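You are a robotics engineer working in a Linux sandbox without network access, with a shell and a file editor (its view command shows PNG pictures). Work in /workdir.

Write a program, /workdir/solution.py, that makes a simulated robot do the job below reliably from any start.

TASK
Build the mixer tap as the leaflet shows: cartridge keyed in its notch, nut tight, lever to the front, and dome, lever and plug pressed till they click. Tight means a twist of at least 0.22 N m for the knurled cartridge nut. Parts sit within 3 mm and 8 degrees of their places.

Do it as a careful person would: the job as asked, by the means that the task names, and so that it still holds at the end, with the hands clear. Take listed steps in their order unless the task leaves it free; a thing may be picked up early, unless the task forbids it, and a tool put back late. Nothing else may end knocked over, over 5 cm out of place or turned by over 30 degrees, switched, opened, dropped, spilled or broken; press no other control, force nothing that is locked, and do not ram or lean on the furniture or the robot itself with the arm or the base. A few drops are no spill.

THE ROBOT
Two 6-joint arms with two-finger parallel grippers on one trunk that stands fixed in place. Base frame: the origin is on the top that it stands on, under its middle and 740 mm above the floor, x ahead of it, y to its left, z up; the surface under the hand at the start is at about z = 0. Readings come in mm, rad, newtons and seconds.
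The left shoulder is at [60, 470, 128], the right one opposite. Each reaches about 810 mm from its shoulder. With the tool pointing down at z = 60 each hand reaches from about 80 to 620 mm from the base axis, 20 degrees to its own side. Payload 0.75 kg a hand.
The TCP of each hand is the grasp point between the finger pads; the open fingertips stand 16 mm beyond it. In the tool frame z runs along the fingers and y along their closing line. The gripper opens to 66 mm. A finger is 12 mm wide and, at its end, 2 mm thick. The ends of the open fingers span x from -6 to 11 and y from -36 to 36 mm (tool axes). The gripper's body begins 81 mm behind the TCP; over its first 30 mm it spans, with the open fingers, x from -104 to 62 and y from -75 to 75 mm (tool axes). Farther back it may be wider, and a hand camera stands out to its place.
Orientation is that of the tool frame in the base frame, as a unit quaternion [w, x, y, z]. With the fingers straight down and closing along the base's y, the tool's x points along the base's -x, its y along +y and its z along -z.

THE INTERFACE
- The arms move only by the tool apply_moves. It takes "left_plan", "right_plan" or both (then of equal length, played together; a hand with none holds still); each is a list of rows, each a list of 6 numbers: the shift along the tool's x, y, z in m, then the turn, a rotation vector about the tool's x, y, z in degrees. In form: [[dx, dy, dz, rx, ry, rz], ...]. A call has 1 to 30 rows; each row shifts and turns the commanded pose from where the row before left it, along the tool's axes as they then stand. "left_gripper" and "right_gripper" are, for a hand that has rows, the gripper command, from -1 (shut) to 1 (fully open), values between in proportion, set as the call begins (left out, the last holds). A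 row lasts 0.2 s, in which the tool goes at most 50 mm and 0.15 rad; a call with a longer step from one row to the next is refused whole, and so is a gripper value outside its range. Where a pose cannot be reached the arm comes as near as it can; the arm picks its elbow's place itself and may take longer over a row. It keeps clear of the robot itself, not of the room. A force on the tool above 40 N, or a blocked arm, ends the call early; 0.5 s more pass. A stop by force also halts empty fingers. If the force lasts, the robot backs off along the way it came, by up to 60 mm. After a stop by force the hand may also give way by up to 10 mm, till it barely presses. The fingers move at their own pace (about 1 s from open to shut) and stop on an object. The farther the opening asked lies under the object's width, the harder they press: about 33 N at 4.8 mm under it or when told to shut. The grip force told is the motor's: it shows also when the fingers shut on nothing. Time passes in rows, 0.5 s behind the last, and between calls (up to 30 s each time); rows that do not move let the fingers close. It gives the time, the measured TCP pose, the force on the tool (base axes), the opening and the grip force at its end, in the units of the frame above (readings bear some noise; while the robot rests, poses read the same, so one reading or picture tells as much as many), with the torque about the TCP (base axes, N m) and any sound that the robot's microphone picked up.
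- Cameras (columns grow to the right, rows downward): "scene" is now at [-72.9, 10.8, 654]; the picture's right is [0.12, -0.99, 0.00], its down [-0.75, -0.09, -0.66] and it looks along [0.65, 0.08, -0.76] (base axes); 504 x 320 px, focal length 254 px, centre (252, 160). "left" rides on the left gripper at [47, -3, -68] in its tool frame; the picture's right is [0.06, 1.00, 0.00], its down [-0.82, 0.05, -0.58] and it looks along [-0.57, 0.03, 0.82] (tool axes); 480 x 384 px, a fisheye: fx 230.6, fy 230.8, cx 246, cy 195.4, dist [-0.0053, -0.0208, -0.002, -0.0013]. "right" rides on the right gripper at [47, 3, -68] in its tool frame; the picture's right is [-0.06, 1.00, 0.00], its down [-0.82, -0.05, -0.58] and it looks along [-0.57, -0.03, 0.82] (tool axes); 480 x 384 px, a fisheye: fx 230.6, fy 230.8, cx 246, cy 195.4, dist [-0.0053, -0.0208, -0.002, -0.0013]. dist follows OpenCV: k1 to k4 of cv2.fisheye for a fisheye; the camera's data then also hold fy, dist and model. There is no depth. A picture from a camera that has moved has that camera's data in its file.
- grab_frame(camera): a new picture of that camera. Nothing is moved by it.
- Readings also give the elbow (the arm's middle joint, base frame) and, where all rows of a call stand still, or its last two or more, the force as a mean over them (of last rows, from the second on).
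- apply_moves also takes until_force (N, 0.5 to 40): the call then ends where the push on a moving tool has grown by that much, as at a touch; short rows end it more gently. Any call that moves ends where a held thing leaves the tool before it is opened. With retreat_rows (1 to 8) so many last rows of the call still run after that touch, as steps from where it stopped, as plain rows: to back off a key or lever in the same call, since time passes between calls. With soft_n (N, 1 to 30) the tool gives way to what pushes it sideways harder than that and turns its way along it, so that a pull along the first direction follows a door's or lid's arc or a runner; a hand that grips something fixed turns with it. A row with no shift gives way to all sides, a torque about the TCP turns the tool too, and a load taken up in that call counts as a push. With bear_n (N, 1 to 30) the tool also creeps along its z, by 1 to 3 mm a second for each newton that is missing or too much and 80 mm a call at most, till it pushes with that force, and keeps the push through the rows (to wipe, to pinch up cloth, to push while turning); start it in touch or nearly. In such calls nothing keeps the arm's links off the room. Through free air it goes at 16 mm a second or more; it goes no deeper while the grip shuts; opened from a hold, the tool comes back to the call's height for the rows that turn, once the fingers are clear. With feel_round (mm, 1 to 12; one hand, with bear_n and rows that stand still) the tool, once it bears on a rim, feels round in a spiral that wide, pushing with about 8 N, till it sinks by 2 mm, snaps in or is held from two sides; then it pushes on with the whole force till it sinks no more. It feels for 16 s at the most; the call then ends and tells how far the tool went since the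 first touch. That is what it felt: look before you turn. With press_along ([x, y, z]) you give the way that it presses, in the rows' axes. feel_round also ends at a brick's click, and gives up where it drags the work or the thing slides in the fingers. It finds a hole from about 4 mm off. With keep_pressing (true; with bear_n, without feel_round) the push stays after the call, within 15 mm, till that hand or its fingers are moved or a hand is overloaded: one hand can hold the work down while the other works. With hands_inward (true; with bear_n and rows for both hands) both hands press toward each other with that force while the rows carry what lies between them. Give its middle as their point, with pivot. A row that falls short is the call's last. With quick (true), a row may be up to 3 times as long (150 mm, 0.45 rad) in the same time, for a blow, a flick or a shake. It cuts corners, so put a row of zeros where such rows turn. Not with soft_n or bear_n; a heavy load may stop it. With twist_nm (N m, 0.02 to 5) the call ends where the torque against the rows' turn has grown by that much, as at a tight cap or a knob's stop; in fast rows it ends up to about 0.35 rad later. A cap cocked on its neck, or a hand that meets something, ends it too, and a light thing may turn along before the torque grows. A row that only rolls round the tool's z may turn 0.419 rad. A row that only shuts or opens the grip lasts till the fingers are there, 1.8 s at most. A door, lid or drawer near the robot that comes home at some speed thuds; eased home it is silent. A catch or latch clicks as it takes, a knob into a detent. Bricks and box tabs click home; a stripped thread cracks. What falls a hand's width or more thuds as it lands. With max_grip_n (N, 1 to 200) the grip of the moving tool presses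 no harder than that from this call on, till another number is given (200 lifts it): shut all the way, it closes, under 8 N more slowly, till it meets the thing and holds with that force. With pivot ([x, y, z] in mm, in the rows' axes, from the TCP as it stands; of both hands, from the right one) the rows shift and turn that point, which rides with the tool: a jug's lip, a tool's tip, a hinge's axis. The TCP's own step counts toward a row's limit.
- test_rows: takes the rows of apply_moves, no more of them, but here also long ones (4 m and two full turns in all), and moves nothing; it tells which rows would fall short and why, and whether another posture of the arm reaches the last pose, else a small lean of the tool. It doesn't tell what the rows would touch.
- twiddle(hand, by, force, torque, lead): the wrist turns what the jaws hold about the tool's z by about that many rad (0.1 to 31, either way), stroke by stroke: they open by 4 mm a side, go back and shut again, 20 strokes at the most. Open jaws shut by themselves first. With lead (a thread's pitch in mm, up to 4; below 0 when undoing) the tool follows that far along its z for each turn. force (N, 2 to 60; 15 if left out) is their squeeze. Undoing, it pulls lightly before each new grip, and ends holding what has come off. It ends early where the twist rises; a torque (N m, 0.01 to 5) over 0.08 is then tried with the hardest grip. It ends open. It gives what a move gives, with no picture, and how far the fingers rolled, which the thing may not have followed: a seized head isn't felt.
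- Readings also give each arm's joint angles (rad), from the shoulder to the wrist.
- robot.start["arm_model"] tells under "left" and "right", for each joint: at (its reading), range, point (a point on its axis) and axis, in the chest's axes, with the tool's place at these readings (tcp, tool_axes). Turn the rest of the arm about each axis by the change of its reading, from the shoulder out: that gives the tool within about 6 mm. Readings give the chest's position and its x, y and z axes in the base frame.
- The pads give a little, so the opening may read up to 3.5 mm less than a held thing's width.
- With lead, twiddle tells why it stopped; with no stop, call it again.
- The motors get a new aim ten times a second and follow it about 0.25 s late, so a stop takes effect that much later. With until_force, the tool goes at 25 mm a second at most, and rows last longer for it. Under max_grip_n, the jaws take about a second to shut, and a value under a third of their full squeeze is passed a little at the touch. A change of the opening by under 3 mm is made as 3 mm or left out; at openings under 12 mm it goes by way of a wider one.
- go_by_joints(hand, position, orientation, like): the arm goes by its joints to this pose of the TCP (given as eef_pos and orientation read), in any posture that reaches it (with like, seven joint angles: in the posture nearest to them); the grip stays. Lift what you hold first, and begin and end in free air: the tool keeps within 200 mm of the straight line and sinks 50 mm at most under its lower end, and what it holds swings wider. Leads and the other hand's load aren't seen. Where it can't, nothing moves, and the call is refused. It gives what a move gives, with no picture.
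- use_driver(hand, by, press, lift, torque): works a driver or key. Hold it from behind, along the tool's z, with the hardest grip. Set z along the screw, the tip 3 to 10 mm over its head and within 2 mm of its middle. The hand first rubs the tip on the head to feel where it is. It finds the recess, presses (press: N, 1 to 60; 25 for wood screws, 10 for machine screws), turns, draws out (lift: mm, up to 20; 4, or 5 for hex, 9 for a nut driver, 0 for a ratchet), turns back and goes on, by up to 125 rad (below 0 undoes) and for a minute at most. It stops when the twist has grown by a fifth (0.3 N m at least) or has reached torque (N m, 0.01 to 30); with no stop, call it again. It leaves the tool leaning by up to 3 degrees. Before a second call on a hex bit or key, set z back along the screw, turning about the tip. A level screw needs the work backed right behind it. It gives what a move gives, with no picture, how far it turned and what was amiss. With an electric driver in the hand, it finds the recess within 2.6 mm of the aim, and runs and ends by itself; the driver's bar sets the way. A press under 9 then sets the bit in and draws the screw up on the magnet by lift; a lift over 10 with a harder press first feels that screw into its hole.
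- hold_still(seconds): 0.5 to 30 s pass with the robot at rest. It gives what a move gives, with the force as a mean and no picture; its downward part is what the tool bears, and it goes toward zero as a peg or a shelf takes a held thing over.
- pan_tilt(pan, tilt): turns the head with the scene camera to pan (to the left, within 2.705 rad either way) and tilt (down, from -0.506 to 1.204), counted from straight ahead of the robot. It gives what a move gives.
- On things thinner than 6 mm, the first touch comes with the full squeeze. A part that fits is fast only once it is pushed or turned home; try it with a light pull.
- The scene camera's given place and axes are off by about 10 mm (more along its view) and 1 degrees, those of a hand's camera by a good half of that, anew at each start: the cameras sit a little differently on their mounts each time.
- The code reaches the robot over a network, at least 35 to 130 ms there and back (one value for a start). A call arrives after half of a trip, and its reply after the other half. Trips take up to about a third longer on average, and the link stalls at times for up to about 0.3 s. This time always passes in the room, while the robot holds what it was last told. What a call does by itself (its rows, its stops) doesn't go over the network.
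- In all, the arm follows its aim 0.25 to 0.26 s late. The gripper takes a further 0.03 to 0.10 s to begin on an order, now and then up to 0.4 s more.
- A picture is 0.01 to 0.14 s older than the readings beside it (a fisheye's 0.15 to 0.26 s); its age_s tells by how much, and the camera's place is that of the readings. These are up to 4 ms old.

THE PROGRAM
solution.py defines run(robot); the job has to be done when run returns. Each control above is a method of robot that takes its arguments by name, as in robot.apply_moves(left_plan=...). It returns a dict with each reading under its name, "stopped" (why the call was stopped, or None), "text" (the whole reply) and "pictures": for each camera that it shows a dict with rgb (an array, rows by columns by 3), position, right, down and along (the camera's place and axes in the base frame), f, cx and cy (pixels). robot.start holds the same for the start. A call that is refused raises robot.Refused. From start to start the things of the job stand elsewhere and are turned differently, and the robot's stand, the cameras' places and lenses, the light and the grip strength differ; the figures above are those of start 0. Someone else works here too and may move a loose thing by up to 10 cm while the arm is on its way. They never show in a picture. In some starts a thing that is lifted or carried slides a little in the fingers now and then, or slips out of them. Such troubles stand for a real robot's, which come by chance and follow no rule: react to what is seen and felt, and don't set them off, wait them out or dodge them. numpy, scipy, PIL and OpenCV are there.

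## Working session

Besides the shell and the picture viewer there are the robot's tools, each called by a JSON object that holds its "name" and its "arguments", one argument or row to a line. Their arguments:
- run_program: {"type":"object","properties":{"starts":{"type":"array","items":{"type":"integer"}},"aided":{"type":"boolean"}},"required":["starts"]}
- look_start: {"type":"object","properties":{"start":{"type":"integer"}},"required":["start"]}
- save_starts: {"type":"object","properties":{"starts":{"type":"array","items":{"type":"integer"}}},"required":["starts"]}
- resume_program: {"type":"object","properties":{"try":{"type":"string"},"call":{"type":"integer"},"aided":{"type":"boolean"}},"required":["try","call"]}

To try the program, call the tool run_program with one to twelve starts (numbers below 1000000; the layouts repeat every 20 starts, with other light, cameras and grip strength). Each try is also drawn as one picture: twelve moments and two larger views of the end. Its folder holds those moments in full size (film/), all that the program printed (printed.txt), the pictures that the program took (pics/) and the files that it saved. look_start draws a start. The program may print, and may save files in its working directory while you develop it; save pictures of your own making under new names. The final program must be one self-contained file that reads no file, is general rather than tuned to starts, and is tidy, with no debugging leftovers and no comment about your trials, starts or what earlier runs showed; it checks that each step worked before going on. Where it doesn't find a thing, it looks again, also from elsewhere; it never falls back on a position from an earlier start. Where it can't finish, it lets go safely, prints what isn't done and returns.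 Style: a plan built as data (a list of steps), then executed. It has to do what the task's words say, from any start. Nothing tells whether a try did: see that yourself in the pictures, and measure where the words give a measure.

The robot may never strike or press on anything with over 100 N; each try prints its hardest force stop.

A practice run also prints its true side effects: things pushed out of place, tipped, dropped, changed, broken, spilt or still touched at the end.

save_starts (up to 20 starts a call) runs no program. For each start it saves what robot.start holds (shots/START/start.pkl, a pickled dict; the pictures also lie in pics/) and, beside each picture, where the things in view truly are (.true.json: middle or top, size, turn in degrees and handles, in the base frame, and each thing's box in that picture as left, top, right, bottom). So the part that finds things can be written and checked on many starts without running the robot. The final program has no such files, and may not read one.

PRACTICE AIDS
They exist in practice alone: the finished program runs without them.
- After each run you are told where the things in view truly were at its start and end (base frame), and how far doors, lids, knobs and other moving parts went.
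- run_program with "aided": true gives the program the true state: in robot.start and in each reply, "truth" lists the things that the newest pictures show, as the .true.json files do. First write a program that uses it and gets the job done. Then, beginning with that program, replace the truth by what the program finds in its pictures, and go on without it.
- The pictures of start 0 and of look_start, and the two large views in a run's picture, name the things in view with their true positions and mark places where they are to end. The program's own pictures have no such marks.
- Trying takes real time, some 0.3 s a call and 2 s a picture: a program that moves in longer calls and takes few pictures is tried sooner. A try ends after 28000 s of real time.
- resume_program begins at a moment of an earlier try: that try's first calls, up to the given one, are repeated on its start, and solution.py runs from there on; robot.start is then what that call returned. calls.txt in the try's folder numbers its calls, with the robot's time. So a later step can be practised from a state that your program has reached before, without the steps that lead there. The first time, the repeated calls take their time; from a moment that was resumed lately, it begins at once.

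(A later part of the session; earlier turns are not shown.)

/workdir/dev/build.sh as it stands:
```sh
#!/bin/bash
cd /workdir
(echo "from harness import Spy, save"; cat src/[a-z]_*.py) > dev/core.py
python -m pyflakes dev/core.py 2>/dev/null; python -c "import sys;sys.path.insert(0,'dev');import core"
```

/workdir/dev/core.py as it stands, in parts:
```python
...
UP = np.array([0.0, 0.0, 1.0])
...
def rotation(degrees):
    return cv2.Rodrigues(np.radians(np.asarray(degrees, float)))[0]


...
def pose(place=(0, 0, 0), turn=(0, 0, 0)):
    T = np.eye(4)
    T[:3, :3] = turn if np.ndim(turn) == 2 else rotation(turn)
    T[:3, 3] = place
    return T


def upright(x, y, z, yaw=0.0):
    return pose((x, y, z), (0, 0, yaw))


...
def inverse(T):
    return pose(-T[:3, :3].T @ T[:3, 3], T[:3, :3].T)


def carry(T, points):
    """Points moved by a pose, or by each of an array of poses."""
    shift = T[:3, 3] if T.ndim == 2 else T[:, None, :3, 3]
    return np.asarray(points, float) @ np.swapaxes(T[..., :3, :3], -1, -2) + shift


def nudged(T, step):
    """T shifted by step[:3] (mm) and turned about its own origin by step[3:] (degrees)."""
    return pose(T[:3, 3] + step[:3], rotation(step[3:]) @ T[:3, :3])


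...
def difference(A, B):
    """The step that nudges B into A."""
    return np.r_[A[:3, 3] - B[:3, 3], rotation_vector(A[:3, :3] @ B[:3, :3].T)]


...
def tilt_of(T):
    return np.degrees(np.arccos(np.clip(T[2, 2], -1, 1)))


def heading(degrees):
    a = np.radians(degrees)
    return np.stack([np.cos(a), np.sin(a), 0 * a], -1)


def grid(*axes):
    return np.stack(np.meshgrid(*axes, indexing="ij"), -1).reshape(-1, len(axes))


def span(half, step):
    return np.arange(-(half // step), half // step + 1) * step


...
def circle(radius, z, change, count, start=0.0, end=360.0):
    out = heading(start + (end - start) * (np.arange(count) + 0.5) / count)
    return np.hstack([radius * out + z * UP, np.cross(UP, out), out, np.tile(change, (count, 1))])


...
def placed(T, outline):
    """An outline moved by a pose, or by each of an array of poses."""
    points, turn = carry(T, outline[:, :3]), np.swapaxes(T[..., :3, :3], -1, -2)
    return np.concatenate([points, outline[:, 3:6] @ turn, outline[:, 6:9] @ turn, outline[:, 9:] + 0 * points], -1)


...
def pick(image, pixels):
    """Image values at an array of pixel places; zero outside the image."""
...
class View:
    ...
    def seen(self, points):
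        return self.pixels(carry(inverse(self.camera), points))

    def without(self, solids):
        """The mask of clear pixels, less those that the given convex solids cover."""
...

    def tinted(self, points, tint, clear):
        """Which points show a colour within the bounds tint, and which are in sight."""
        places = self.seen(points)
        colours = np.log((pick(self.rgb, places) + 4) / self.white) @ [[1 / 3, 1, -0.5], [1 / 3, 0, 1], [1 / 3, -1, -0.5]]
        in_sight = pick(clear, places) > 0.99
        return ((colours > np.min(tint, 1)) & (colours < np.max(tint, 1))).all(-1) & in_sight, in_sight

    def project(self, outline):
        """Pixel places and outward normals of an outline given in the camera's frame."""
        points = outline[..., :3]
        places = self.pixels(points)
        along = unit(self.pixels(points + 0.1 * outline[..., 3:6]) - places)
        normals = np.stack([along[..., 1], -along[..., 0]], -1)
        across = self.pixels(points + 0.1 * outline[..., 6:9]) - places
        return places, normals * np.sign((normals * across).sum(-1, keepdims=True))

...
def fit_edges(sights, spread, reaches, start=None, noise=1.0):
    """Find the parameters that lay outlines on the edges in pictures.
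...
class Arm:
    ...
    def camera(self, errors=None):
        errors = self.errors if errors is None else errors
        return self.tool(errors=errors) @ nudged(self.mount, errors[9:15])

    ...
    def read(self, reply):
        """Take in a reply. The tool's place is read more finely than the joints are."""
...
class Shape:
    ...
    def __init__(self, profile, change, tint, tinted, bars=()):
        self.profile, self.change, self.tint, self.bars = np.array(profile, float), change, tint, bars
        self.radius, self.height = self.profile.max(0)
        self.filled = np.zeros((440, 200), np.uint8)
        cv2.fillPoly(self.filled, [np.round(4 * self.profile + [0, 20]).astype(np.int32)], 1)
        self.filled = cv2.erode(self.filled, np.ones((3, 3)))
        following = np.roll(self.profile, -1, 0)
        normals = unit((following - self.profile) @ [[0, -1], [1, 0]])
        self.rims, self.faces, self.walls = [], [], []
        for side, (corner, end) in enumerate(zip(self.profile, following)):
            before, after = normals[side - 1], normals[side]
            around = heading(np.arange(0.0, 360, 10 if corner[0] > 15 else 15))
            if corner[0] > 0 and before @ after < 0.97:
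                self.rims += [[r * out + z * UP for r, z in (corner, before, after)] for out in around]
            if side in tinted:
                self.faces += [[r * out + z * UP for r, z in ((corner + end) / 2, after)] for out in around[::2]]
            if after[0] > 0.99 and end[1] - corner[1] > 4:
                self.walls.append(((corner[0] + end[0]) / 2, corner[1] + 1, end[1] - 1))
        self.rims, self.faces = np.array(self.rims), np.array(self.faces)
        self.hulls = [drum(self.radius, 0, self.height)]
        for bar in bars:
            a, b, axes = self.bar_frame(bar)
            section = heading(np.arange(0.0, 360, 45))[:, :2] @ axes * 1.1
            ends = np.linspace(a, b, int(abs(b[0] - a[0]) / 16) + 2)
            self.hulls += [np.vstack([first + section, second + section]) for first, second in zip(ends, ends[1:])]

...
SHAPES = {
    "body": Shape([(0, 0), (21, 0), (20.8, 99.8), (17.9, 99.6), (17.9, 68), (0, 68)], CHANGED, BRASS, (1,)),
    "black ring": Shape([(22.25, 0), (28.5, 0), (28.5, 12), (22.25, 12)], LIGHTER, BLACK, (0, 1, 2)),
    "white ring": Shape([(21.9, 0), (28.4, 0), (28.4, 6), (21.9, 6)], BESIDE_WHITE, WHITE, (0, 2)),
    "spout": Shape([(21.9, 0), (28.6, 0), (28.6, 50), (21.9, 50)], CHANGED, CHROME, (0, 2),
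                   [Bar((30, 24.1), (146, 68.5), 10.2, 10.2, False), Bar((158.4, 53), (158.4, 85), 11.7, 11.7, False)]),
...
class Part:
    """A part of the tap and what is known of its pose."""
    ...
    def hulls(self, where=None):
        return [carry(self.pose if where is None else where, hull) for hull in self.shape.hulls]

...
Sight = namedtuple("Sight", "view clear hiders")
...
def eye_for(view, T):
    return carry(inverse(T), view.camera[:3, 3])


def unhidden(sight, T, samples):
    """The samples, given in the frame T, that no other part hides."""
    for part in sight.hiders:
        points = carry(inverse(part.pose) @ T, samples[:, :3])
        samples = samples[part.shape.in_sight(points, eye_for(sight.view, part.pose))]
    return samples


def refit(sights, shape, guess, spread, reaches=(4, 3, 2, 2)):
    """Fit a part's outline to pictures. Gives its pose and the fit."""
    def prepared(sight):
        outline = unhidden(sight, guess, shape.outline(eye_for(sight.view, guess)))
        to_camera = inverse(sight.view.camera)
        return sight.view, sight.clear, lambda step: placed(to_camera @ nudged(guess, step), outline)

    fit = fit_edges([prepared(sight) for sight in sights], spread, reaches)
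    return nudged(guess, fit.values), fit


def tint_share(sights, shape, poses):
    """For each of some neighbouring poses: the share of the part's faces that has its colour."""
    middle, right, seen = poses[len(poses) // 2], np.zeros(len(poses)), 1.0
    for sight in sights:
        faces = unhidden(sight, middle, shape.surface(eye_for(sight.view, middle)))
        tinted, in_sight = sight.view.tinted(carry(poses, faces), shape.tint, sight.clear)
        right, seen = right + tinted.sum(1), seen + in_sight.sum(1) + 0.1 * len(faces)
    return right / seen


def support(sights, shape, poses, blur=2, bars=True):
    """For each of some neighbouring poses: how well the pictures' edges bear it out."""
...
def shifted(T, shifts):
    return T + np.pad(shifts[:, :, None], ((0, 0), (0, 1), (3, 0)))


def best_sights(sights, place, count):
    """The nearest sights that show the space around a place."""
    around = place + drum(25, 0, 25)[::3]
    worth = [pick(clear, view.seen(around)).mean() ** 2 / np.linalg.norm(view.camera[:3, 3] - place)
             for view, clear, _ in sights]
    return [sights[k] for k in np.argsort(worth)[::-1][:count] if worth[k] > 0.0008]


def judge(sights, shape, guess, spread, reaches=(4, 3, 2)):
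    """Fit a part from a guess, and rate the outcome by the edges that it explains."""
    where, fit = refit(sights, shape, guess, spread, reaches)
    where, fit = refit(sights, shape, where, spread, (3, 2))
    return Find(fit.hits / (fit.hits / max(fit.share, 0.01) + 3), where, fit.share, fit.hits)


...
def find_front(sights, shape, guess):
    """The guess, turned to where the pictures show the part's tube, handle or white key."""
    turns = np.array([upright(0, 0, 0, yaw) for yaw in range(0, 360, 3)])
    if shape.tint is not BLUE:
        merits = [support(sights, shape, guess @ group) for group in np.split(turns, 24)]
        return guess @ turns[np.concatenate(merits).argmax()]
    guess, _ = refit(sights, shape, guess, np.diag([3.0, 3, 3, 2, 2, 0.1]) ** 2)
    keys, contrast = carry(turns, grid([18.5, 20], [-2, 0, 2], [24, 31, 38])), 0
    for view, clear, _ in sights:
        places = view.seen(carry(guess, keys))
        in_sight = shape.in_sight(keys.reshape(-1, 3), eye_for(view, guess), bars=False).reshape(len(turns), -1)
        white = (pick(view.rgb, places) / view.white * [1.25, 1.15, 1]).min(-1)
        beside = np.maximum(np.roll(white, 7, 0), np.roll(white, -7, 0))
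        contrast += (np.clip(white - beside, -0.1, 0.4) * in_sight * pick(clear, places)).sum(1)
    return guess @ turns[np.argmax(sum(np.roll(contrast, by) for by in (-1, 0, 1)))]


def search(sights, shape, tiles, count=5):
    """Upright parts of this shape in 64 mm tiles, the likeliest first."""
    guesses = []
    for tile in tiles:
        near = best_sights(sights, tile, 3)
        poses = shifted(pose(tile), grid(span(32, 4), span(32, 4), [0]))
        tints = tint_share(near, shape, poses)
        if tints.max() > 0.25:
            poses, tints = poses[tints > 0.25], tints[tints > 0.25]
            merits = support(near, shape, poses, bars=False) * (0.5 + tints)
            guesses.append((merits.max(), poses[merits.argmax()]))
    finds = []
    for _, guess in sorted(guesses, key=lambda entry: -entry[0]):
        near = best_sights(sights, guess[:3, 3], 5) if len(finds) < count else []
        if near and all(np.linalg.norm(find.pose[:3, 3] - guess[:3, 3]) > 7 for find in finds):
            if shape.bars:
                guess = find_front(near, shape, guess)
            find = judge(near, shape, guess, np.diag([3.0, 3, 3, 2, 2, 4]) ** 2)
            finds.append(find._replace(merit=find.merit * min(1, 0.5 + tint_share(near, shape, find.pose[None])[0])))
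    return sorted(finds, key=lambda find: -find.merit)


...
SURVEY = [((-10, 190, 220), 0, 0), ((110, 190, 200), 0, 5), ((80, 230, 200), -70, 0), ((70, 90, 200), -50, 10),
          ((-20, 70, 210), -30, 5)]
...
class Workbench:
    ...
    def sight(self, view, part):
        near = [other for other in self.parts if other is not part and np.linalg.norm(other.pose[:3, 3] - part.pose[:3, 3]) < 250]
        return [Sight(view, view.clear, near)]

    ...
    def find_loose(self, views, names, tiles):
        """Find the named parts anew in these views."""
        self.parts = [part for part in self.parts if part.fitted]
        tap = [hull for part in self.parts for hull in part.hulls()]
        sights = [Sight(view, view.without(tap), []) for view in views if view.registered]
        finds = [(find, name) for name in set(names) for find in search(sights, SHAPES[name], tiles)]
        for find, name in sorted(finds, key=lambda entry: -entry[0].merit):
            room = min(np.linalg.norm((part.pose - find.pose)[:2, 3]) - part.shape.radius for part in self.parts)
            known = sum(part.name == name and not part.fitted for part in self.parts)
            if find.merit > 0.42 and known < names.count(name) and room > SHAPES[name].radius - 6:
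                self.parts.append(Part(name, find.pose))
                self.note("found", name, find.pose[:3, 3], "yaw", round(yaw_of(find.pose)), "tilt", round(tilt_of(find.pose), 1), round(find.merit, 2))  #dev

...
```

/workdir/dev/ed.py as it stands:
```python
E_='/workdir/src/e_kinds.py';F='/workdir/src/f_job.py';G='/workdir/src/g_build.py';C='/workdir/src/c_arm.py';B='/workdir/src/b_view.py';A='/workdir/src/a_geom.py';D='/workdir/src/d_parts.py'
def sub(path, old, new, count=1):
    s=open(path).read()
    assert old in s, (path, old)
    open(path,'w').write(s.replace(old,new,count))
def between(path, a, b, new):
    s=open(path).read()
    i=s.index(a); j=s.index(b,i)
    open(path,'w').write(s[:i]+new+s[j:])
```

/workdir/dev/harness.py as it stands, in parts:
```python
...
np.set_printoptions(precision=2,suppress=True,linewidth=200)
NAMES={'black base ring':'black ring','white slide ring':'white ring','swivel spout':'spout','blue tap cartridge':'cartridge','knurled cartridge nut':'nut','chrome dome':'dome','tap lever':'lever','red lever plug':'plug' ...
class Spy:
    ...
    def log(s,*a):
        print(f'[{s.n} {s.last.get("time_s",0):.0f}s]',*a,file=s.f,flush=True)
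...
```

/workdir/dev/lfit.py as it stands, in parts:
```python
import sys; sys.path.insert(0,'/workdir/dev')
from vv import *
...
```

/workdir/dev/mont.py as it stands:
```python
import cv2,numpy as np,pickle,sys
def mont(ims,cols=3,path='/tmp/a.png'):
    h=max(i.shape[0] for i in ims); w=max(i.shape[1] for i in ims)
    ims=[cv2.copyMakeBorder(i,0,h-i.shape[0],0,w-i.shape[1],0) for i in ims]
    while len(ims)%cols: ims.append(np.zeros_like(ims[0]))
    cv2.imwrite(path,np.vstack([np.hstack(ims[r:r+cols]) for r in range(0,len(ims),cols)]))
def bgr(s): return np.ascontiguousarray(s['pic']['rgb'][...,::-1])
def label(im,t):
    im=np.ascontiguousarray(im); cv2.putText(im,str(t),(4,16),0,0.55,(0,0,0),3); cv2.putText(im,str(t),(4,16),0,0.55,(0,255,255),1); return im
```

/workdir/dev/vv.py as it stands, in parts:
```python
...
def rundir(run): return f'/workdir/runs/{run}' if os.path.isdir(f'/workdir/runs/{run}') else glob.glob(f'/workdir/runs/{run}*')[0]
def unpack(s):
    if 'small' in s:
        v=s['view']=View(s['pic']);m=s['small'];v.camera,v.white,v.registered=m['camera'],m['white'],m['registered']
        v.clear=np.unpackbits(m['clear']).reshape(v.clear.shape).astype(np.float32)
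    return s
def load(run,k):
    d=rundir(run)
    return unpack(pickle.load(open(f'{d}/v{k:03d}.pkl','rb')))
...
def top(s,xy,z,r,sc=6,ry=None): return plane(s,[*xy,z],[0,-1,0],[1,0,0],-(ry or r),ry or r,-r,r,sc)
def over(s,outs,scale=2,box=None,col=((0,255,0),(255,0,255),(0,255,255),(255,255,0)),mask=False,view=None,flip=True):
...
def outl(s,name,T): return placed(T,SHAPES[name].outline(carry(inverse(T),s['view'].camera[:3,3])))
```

View /tmp/a.png

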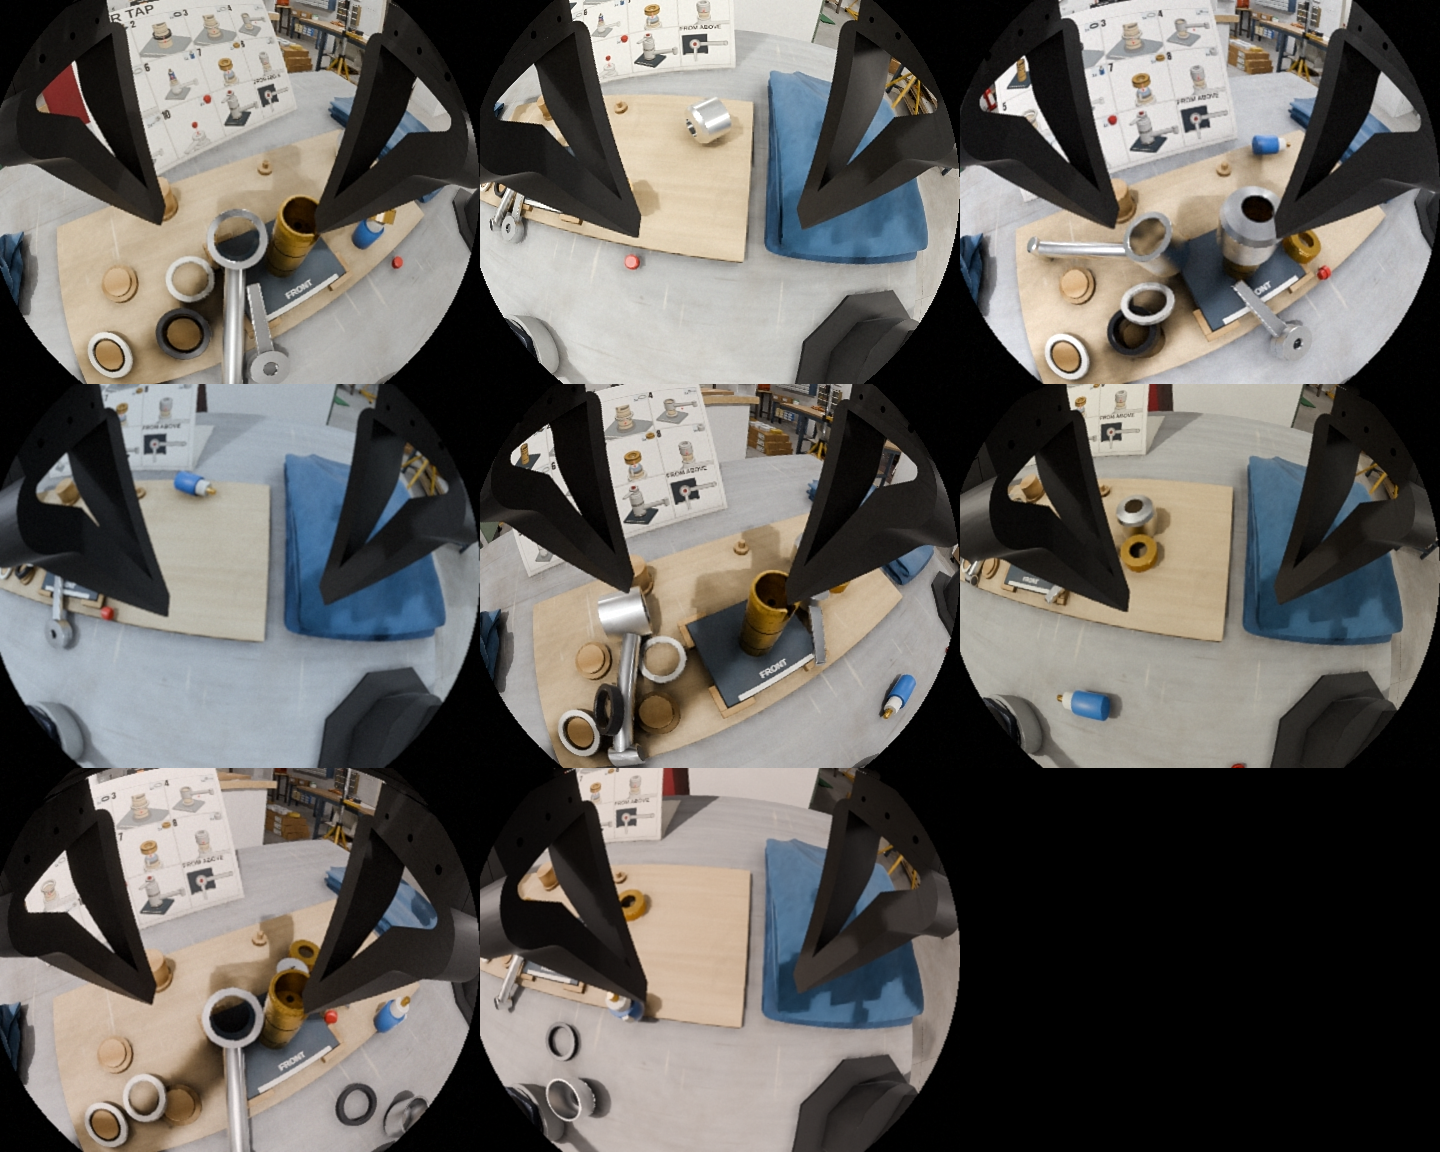

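```bash
cd /workdir/dev; cat > lost.py <<'EOF'
import sys,re,time; sys.path.insert(0,'/workdir/dev')
from vv import *
from harness import NAMES
def dataset(run):
    k0=int(re.search(r'FINAL SURVEY (\d+)',open(rundir(run)+'/log.txt').read())[1])
    S=[unpack(pickle.load(open(f,'rb'))) for f in sorted(glob.glob(rundir(run)+'/v*.pkl'))[k0-1:]]
    T={}
    for s in S:
        for t in s['truth']:
            if t['name'] in NAMES: T[(NAMES[t['name']],t['centre'][1]//40 if 'white' in t['name'] else 0)]=(np.array(t['centre'])-[275,s['y0'],0],t['yaw'],t['tilt'])
    return S,[(k[0],*v) for k,v in sorted(T.items())]
def middle(name,T): return carry(T,{'spout':(71,0,42.5),'lever':(37,0,19),'cartridge':(2,0,34.5)}.get(name,(0,0,SHAPES[name].height/2)))
EOF
cat > /tmp/i1.py <<'EOF'
import sys; sys.path.insert(0,'/workdir/dev')
from lost import *
def interest(sights,shape,points):
    vals=[];wts=[]
    for view,clear,_ in sights:
        col=np.log((view.rgb+4)/view.white)@[[1/3,1,-.5],[1/3,0,1],[1/3,-1,-.5]]
        tinted=((col>np.min(shape.tint,1))&(col<np.max(shape.tint,1))).all(-1).astype(np.float32)
        g=np.linalg.norm(cv2.morphologyEx(view.rgb,cv2.MORPH_GRADIENT,np.ones((3,3))),axis=-1)
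        busy=np.clip(g/30-0.5,0,1).astype(np.float32)
        sg=0.55*shape.radius
        cl=cv2.erode(clear,np.ones((5,5)))
        w=cv2.GaussianBlur(cl,(0,0),sg)
        a=cv2.GaussianBlur(cv2.GaussianBlur(busy,(0,0),2)*tinted*cl,(0,0),sg)/(w+0.1)
        u=view.seen(points);d=np.linalg.norm(points-view.camera[:3,3],axis=1)
        vals.append(pick(a,u));wts.append(pick(w,u)**2*(200/d)**3)
    vals,wts=np.array(vals),np.array(wts)
    return np.exp((np.log(vals+0.01)*wts).sum(0)/(wts.sum(0)+0.2)+np.log(.01)*.2/(wts.sum(0)+.2))
xs,ys,zs=np.arange(-300.,230,6),span(400,6),np.array([10.,22,34,50])
P=grid(xs,ys,zs)
ims=[]
for st in (0,1,2,3):
    S,T=dataset(f'033_start{st}')
    tap=Part('body',upright(0,0,24)).hulls()
    sights=[Sight(s['view'],s['view'].without(tap),[]) for s in S if s['view'].registered]
    print(st,len(sights))
    for name in ('dome','lever','cartridge','plug','white ring'):
        t=time.time();v=interest(sights,SHAPES[name],P).reshape(len(xs),len(ys),len(zs)).max(2)
        im=cv2.applyColorMap(np.clip(v/v.max()*255,0,255).astype(np.uint8)[::-1,::-1],cv2.COLORMAP_INFERNO);im=cv2.resize(im,None,fx=2,fy=2)
        for n,c,_,_ in T:
            if n==name: cv2.circle(im,(int((ys[-1]-c[1])/3),int((xs[-1]-c[0])/3)),12,(0,255,0))
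        ims.append(label(im,f'{name} {v.max():.2f}'))
print(time.time()-t)
mont(ims,5)
EOF
python /tmp/i1.py
```

```text
0 18
1 18
2 18
3 18
0.3885078430175781
```

View /tmp/a.png

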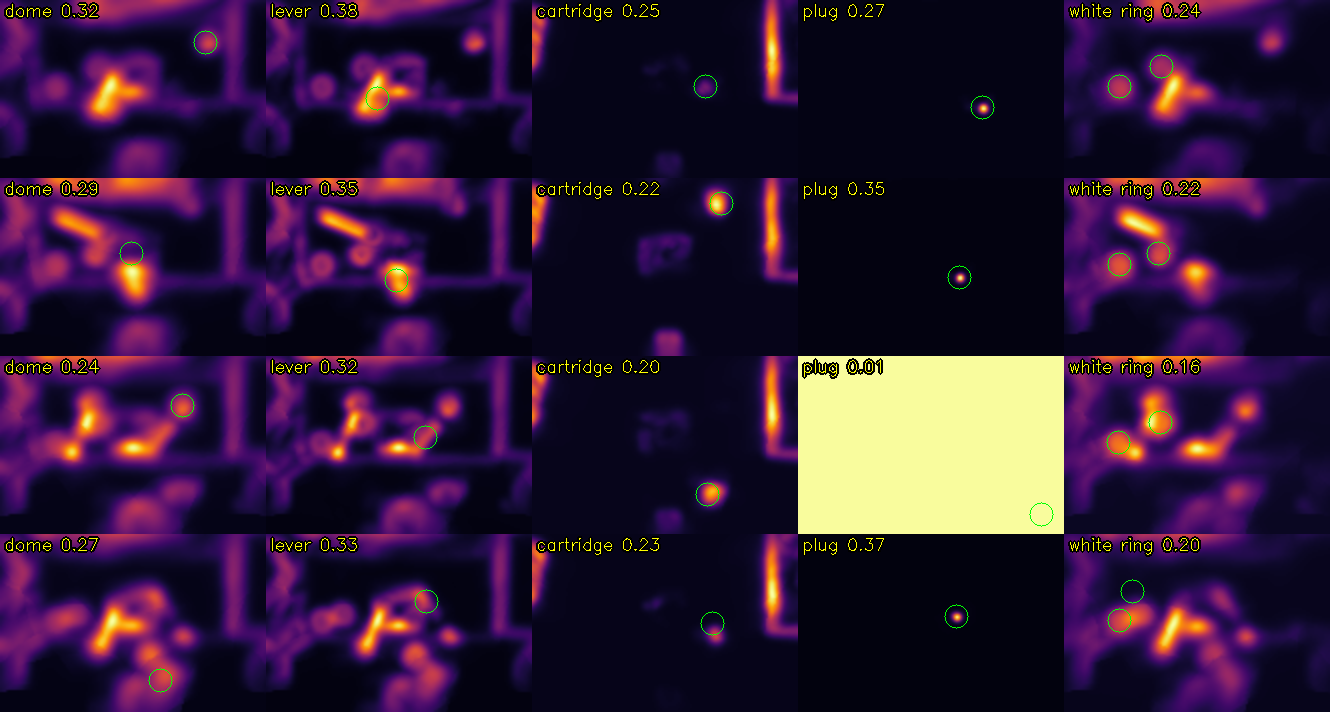

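```bash
cd /workdir/dev; cat > /tmp/e2.py <<'EOF'
import sys; sys.path.insert(0,'/workdir/dev')
from ed import *
between(B,'    def tinted(self','    def project(self','''    def tinted(self, colours, tint):
        """Which colours lie within the bounds tint."""
        shades = np.log((colours + 4) / self.white) @ [[1 / 3, 1, -0.5], [1 / 3, 0, 1], [1 / 3, -1, -0.5]]
        return ((shades > np.min(tint, 1)) & (shades < np.max(tint, 1))).all(-1)

''')
sub(E_,'''        tinted, in_sight = sight.view.tinted(carry(poses, faces), shape.tint, sight.clear)
''','''        places = sight.view.seen(carry(poses, faces))
        in_sight = pick(sight.clear, places) > 0.99
        tinted = sight.view.tinted(pick(sight.view.rgb, places), shape.tint) & in_sight
''')
between(E_,'def refit(','def tint_share(','''def refit(sights, shape, guess, spread, reaches=(4, 3, 2, 2), start=None):
    """Fit a part's outline to pictures, near a guess. Gives its pose and the fit."""
    first = guess if start is None else nudged(guess, start)

    def prepared(sight):
        outline = unhidden(sight, first, shape.outline(eye_for(sight.view, first)))
        to_camera = inverse(sight.view.camera)
        return sight.view, sight.clear, lambda step: placed(to_camera @ nudged(guess, step), outline)

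    fit = fit_edges([prepared(sight) for sight in sights], spread, reaches, start)
    return nudged(guess, fit.values), fit


''')
sub(E_,'''    where, fit = refit(sights, shape, where, spread, (3, 2))
''','''    where, fit = refit(sights, shape, guess, spread, (3, 2), fit.values)
''')
s=open(E_).read();s=s[:s.index('def search(')]
s+='''def search(sights, shape, starts, shifts, spread, count):
    """Parts of this shape at some shift from one of the start poses, the likeliest first."""
    guesses, hub = [], [[0, 0, 0], [0, 0, shape.height], [0, 0, 2 * shape.radius]]
    for start in starts:
        near, poses = best_sights(sights, carry(start, shape.middle), 3), shifted(start, shifts)
        tints = tint_share(near, shape, poses)
        if tints.max() > 0.25:
            good = tints > max(0.25, 0.6 * tints.max())
            merits = support(near, shape, poses[good], bars=False) * (0.5 + tints[good])
            guesses.append((merits.max(), poses[good][merits.argmax()]))
    finds = []
    for _, guess in sorted(guesses, key=lambda entry: -entry[0]):
        near = best_sights(sights, carry(guess, shape.middle), 5) if len(finds) < count else []
        if near and all(np.abs(carry(find.pose - guess, hub)).max() > 7 for find in finds):
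            if shape.bars:
                guess = find_front(near, shape, refit(near, shape, guess, spread, bars=False)[0])
            find = judge(near, shape, guess, spread)
            finds.append(find._replace(merit=find.merit * min(1, 0.5 + tint_share(near, shape, find.pose[None])[0])))
    return sorted(finds, key=lambda find: -find.merit)


def search_upright(sights, shape, tiles):
    return search(sights, shape, [pose(tile) for tile in tiles], grid(span(32, 4), span(32, 4), [0]),
                  np.diag([3.0, 3, 3, 2, 2, 4]) ** 2, 5)


def search_tumbled(sights, shape, middle):
    """Parts of this shape, turned any way, whose hub lies near a place."""
    tilts = np.linspace(0, 180, 9)[:5 if shape.reversible else 9]
    turns = [rotation(tilt * axis) for tilt in tilts
             for axis in heading(np.linspace(0, 360, 1 + int(15.5 * np.sin(np.radians(tilt))), endpoint=False))]
    step = min(4, shape.radius / 4)
    return search(sights, shape, [pose(middle, turn) @ pose(-shape.middle) for turn in turns],
                  step * grid(*[span(3, 1)] * 3), np.diag([5.0, 5, 5, 12, 12, 12]) ** 2, 8)


def likely_places(sights, shape, places, count):
    """The places at which the pictures show most detail in a part's colour."""
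    total, weights = 0.2 * np.log(0.01), 0.2
    for view, clear, _ in sights:
        detail = np.linalg.norm(cv2.morphologyEx(view.rgb, cv2.MORPH_GRADIENT, np.ones((3, 3))), axis=-1)
        detail = cv2.GaussianBlur(np.clip(detail / 30 - 0.5, 0, 1), (0, 0), 2) * view.tinted(view.rgb, shape.tint)
        pixels = view.seen(places)
        detail, in_sight = (pick(cv2.GaussianBlur(image, (0, 0), 0.5 * shape.radius), pixels) for image in (detail * clear, clear))
        weight = in_sight ** 2 * (200 / np.linalg.norm(places - view.camera[:3, 3], axis=1)) ** 3
        total, weights = total + weight * np.log(0.01 + detail / (in_sight + 0.1)), weights + weight
    merits, best = np.exp(total / weights), []
    while len(best) < count and merits.max() > 0.025:
        best.append(places[merits.argmax()])
        merits[np.linalg.norm((places - best[-1]) * [1, 1, 0.4], axis=1) < 22] = 0
    return best
'''
open(E_,'w').write(s)
sub(E_,'reaches=(4, 3, 2, 2), start=None):','reaches=(4, 3, 2, 2), start=None, bars=True):')
sub(E_,'shape.outline(eye_for(sight.view, first)))','shape.outline(eye_for(sight.view, first), bars))')
sub(E_,'''    guess, _ = refit(sights, shape, guess, np.diag([3.0, 3, 3, 2, 2, 0.1]) ** 2)
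''','')
sub(E_,'''        self.radius, self.height = self.profile.max(0)
''','''        self.radius, self.height = self.profile.max(0)
        self.middle, self.reversible = UP * self.height / 2, len(profile) == 4 and not bars
''')
sub(F,'search(sights, SHAPES[name], tiles)','search_upright(sights, SHAPES[name], tiles)')
EOF
python /tmp/e2.py; bash build.sh; cat > /tmp/s2.py <<'EOF'
import sys; sys.path.insert(0,'/workdir/dev')
from lost import *
P=grid(np.arange(-300.,200,6),span(340,6),[10,22,34,50])
ims=[]
for st in map(int,sys.argv[1].split(',')):
    S,T=dataset(f'033_start{st}')
    tap=Part('body',upright(0,0,24)).hulls()
    sights=[Sight(s['view'],s['view'].without(tap),[]) for s in S if s['view'].registered]
    for name,c,yaw,tilt in T:
        sh=SHAPES[name];t=time.time()
        L=likely_places(sights,sh,P,30)
        reach={'spout':95,'lever':55}.get(name,22)
        near=[(i,p) for i,p in enumerate(L) if np.linalg.norm((p-c)[:2])<reach]
        F=[(f,i) for i,p in near for f in search_tumbled(sights,sh,p)]
        F.sort(key=lambda e:-e[0].merit)
        out=f'{st} {name:10s} tilt {tilt:3d} cands {len(near)} t {time.time()-t:.0f}'
        for f,i in F[:3]: out+=f' | #{i} m {f.merit:.2f} d {np.linalg.norm(middle(name,f.pose)-c):.0f} tilt {tilt_of(f.pose):.0f}'
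        print(out,flush=True)
EOF
(python /tmp/s2.py 0,3 > /tmp/o1 & python /tmp/s2.py 1,2 > /tmp/o2; wait); cat /tmp/o1 /tmp/o2
```

```text
0 black ring tilt   0 cands 0 t 0
0 cartridge  tilt   0 cands 2 t 2 | #26 m 0.33 d 48 tilt 161 | #27 m 0.30 d 9 tilt 165 | #26 m 0.29 d 45 tilt 151
0 dome       tilt  90 cands 1 t 1 | #25 m 0.26 d 15 tilt 37 | #25 m 0.24 d 9 tilt 26 | #25 m 0.24 d 8 tilt 25
0 lever      tilt   6 cands 17 t 41 | #10 m 0.61 d 1 tilt 5 | #26 m 0.61 d 1 tilt 5 | #9 m 0.61 d 1 tilt 5
0 nut        tilt  50 cands 4 t 5 | #0 m 0.73 d 1 tilt 50 | #3 m 0.73 d 1 tilt 50 | #0 m 0.72 d 1 tilt 50
0 plug       tilt   0 cands 2 t 2 | #0 m 0.65 d 1 tilt 14 | #0 m 0.63 d 1 tilt 6 | #0 m 0.62 d 1 tilt 10
0 spout      tilt  29 cands 28 t 97 | #12 m 0.38 d 111 tilt 94 | #25 m 0.37 d 110 tilt 95 | #25 m 0.36 d 121 tilt 87
0 white ring tilt   0 cands 0 t 1
0 white ring tilt   0 cands 1 t 1 | #27 m 0.61 d 2 tilt 10 | #27 m 0.58 d 2 tilt 14 | #27 m 0.58 d 3 tilt 12
3 black ring tilt   0 cands 0 t 0
3 cartridge  tilt   0 cands 1 t 1 | #27 m 0.48 d 38 tilt 176 | #27 m 0.46 d 33 tilt 8 | #27 m 0.34 d 31 tilt 16
3 dome       tilt 175 cands 1 t 2 | #24 m 0.32 d 17 tilt 53 | #24 m 0.29 d 25 tilt 110 | #24 m 0.28 d 21 tilt 111
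3 lever      tilt 174 cands 2 t 6 | #10 m 0.69 d 2 tilt 177 | #10 m 0.69 d 2 tilt 177 | #10 m 0.69 d 2 tilt 177
3 nut        tilt   0 cands 0 t 0
3 plug       tilt  66 cands 3 t 3 | #0 m 0.60 d 0 tilt 65 | #0 m 0.55 d 2 tilt 23 | #0 m 0.53 d 1 tilt 34
3 spout      tilt   3 cands 0 t 0
3 white ring tilt   0 cands 0 t 0
3 white ring tilt   0 cands 1 t 1 | #13 m 0.76 d 1 tilt 1 | #13 m 0.74 d 1 tilt 2 | #13 m 0.71 d 1 tilt 5
1 black ring tilt 163 cands 2 t 1 | #26 m 0.54 d 1 tilt 17 | #18 m 0.41 d 4 tilt 20 | #26 m 0.38 d 4 tilt 5
1 cartridge  tilt  90 cands 4 t 6 | #7 m 0.60 d 1 tilt 92 | #7 m 0.60 d 1 tilt 92 | #3 m 0.60 d 1 tilt 92
1 dome       tilt   0 cands 0 t 0
1 lever      tilt 158 cands 15 t 38 | #19 m 0.60 d 2 tilt 157 | #21 m 0.59 d 1 tilt 157 | #21 m 0.59 d 1 tilt 157
1 nut        tilt  18 cands 4 t 4 | #0 m 0.78 d 1 tilt 17 | #3 m 0.78 d 1 tilt 17 | #0 m 0.78 d 1 tilt 17
1 plug       tilt  90 cands 4 t 3 | #0 m 0.60 d 1 tilt 7 | #0 m 0.59 d 1 tilt 93 | #0 m 0.59 d 1 tilt 14
1 spout      tilt  20 cands 9 t 22 | #21 m 0.32 d 15 tilt 178 | #21 m 0.31 d 15 tilt 161 | #21 m 0.31 d 16 tilt 167
1 white ring tilt  28 cands 3 t 2 | #25 m 0.63 d 1 tilt 28 | #26 m 0.63 d 1 tilt 28 | #21 m 0.62 d 1 tilt 27
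1 white ring tilt   0 cands 4 t 3 | #22 m 0.74 d 1 tilt 1 | #22 m 0.74 d 1 tilt 0 | #22 m 0.74 d 1 tilt 1
2 black ring tilt 136 cands 3 t 2 | #0 m 0.54 d 0 tilt 45 | #3 m 0.54 d 0 tilt 45 | #0 m 0.50 d 1 tilt 45
2 cartridge  tilt  90 cands 3 t 4 | #5 m 0.70 d 3 tilt 90 | #16 m 0.70 d 3 tilt 90 | #5 m 0.65 d 3 tilt 91
2 dome       tilt   0 cands 1 t 1 | #15 m 0.63 d 1 tilt 0 | #15 m 0.61 d 1 tilt 0 | #15 m 0.59 d 1 tilt 2
2 lever      tilt 167 cands 4 t 11 | #18 m 0.66 d 2 tilt 168 | #18 m 0.65 d 2 tilt 168 | #18 m 0.65 d 2 tilt 168
2 nut        tilt   0 cands 4 t 6 | #2 m 0.78 d 1 tilt 1 | #2 m 0.78 d 1 tilt 1 | #3 m 0.78 d 1 tilt 2
2 plug       tilt 180 cands 1 t 0
2 spout      tilt  90 cands 15 t 51 | #10 m 0.40 d 60 tilt 41 | #10 m 0.38 d 82 tilt 142 | #6 m 0.38 d 49 tilt 160
2 white ring tilt   0 cands 2 t 1 | #17 m 0.65 d 0 tilt 3 | #17 m 0.64 d 1 tilt 1 | #17 m 0.62 d 2 tilt 4
2 white ring tilt   0 cands 3 t 2 | #19 m 0.75 d 0 tilt 1 | #19 m 0.75 d 1 tilt 1 | #19 m 0.75 d 1 tilt 1
```

```bash
cd /workdir/dev; cat > /tmp/s3.py <<'EOF'
import sys; sys.path.insert(0,'/workdir/dev')
from lost import *
ims=[]
for st in (0,1):
    S,T=dataset(f'033_start{st}')
    tap=Part('body',upright(0,0,24)).hulls()
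    sights=[Sight(s['view'],s['view'].without(tap),[]) for s in S if s['view'].registered]
    name,c,yaw,tilt=[t for t in T if t[0]=='spout'][0];sh=SHAPES[name]
    G=pose(c,rotation((0,0,yaw))@rotation((0,tilt,0)))@pose((-71,0,-42.5))
    near=best_sights(sights,carry(G,sh.middle),5)
    f=judge(near,sh,G,np.diag([5.,5,5,10,10,10])**2,(8,6,4,3));print(st,f.merit,f.hits,difference(f.pose,G),'tint',tint_share(near,sh,f.pose[None]),'sup',support(near[:3],sh,f.pose[None],bars=False),'mid',carry(f.pose,sh.middle))
    for s in near[:4]:
        ss=[x for x in S if x['view'] is s.view][0]
        ims.append(over(ss,[outl(ss,name,f.pose)],2,box=(carry(f.pose,[40,0,30]),85)))
    for off in ([0,0,0],[6,-5,4]):
        for g in search_tumbled(sights,sh,carry(f.pose,sh.middle)+off)[:4]: print('   ',round(g.merit,2),difference(g.pose,f.pose))
mont(ims,4)
EOF
python /tmp/s3.py
```

```text
0 0.6384178372710912 393.2653877589922 [ 0.03  0.99  0.67  1.44 -1.08  0.23] tint [0.82] sup [0.65] mid [34.91 42.27 59.72]
    0.64 [-0.15 -0.02  0.44 -0.32 -0.14  0.06]
    0.63 [ 0.05  0.1   0.47  0.03 -0.42  0.11]
    0.57 [ -22.62   10.35   43.89 -148.05   50.23  -89.11]
    0.53 [-22.57  10.25  44.32 138.1  -75.52  87.3 ]
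    0.65 [-0.09  0.04  0.41 -0.24 -0.07 -0.04]
    0.64 [-0.02 -0.02 -0.01 -0.02  0.01 -0.02]
    0.61 [-0.04 -0.31 -0.1  -0.2  -0.   -0.16]
    0.57 [-22.35  10.44  43.73 142.97 -63.55  88.98]
1 0.6426972171351121 557.2184872561422 [ 0.19  0.01 -0.34 -0.51  0.6  -0.08] tint [0.9] sup [0.66] mid [53.22 77.8  44.39]
    0.65 [-0.06  0.02  0.02  0.03  0.08 -0.01]
    0.64 [-0.02 -0.02  0.01 -0.02  0.02 -0.  ]
    0.57 [  6.9   16.23  46.84  70.18 153.22 -63.23]
    0.57 [   6.9    16.26   46.87  -70.31 -153.19   63.15]
    0.63 [ 0.06 -0.17 -0.24 -0.1  -0.01 -0.04]
    0.57 [  6.89  16.26  46.87  70.12 153.3  -63.07]
    0.56 [  7.04  16.19  46.42  73.52 151.28 -63.8 ]
    0.43 [  6.87  14.55  41.81  73.73 159.   -38.66]
```

View /tmp/a.png

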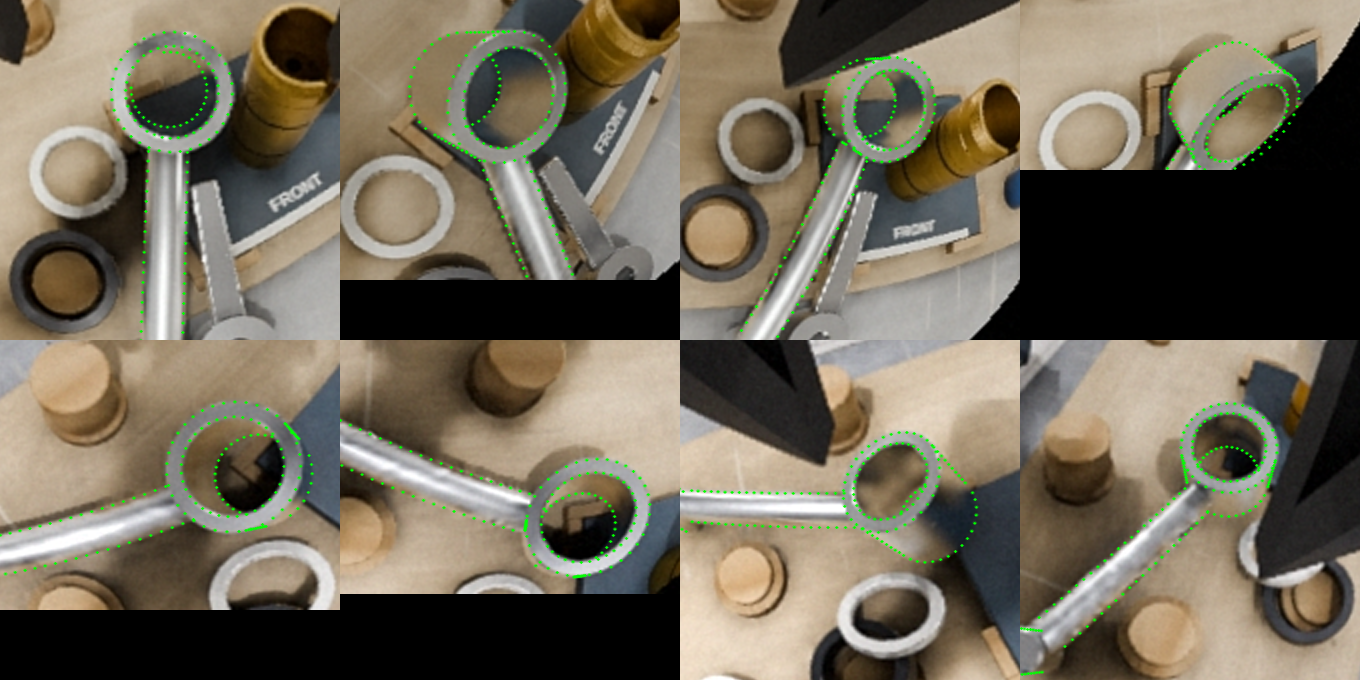

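```bash
cd /workdir/dev; cat > /tmp/g1.py <<'EOF'
import sys; sys.path.insert(0,'/workdir/dev')
from vv import *
ims=[top(load('033_start2',k),(0,0),z,85,3.6) for k,z in ((7,20),(12,20),(6,20))]
mont(ims,3)
EOF
python /tmp/g1.py; python - <<'EOF'
import cv2;im=cv2.imread('/tmp/a.png');cv2.imwrite('/tmp/a.png',im[:,:1230])
EOF
```

```text
(no output)
```

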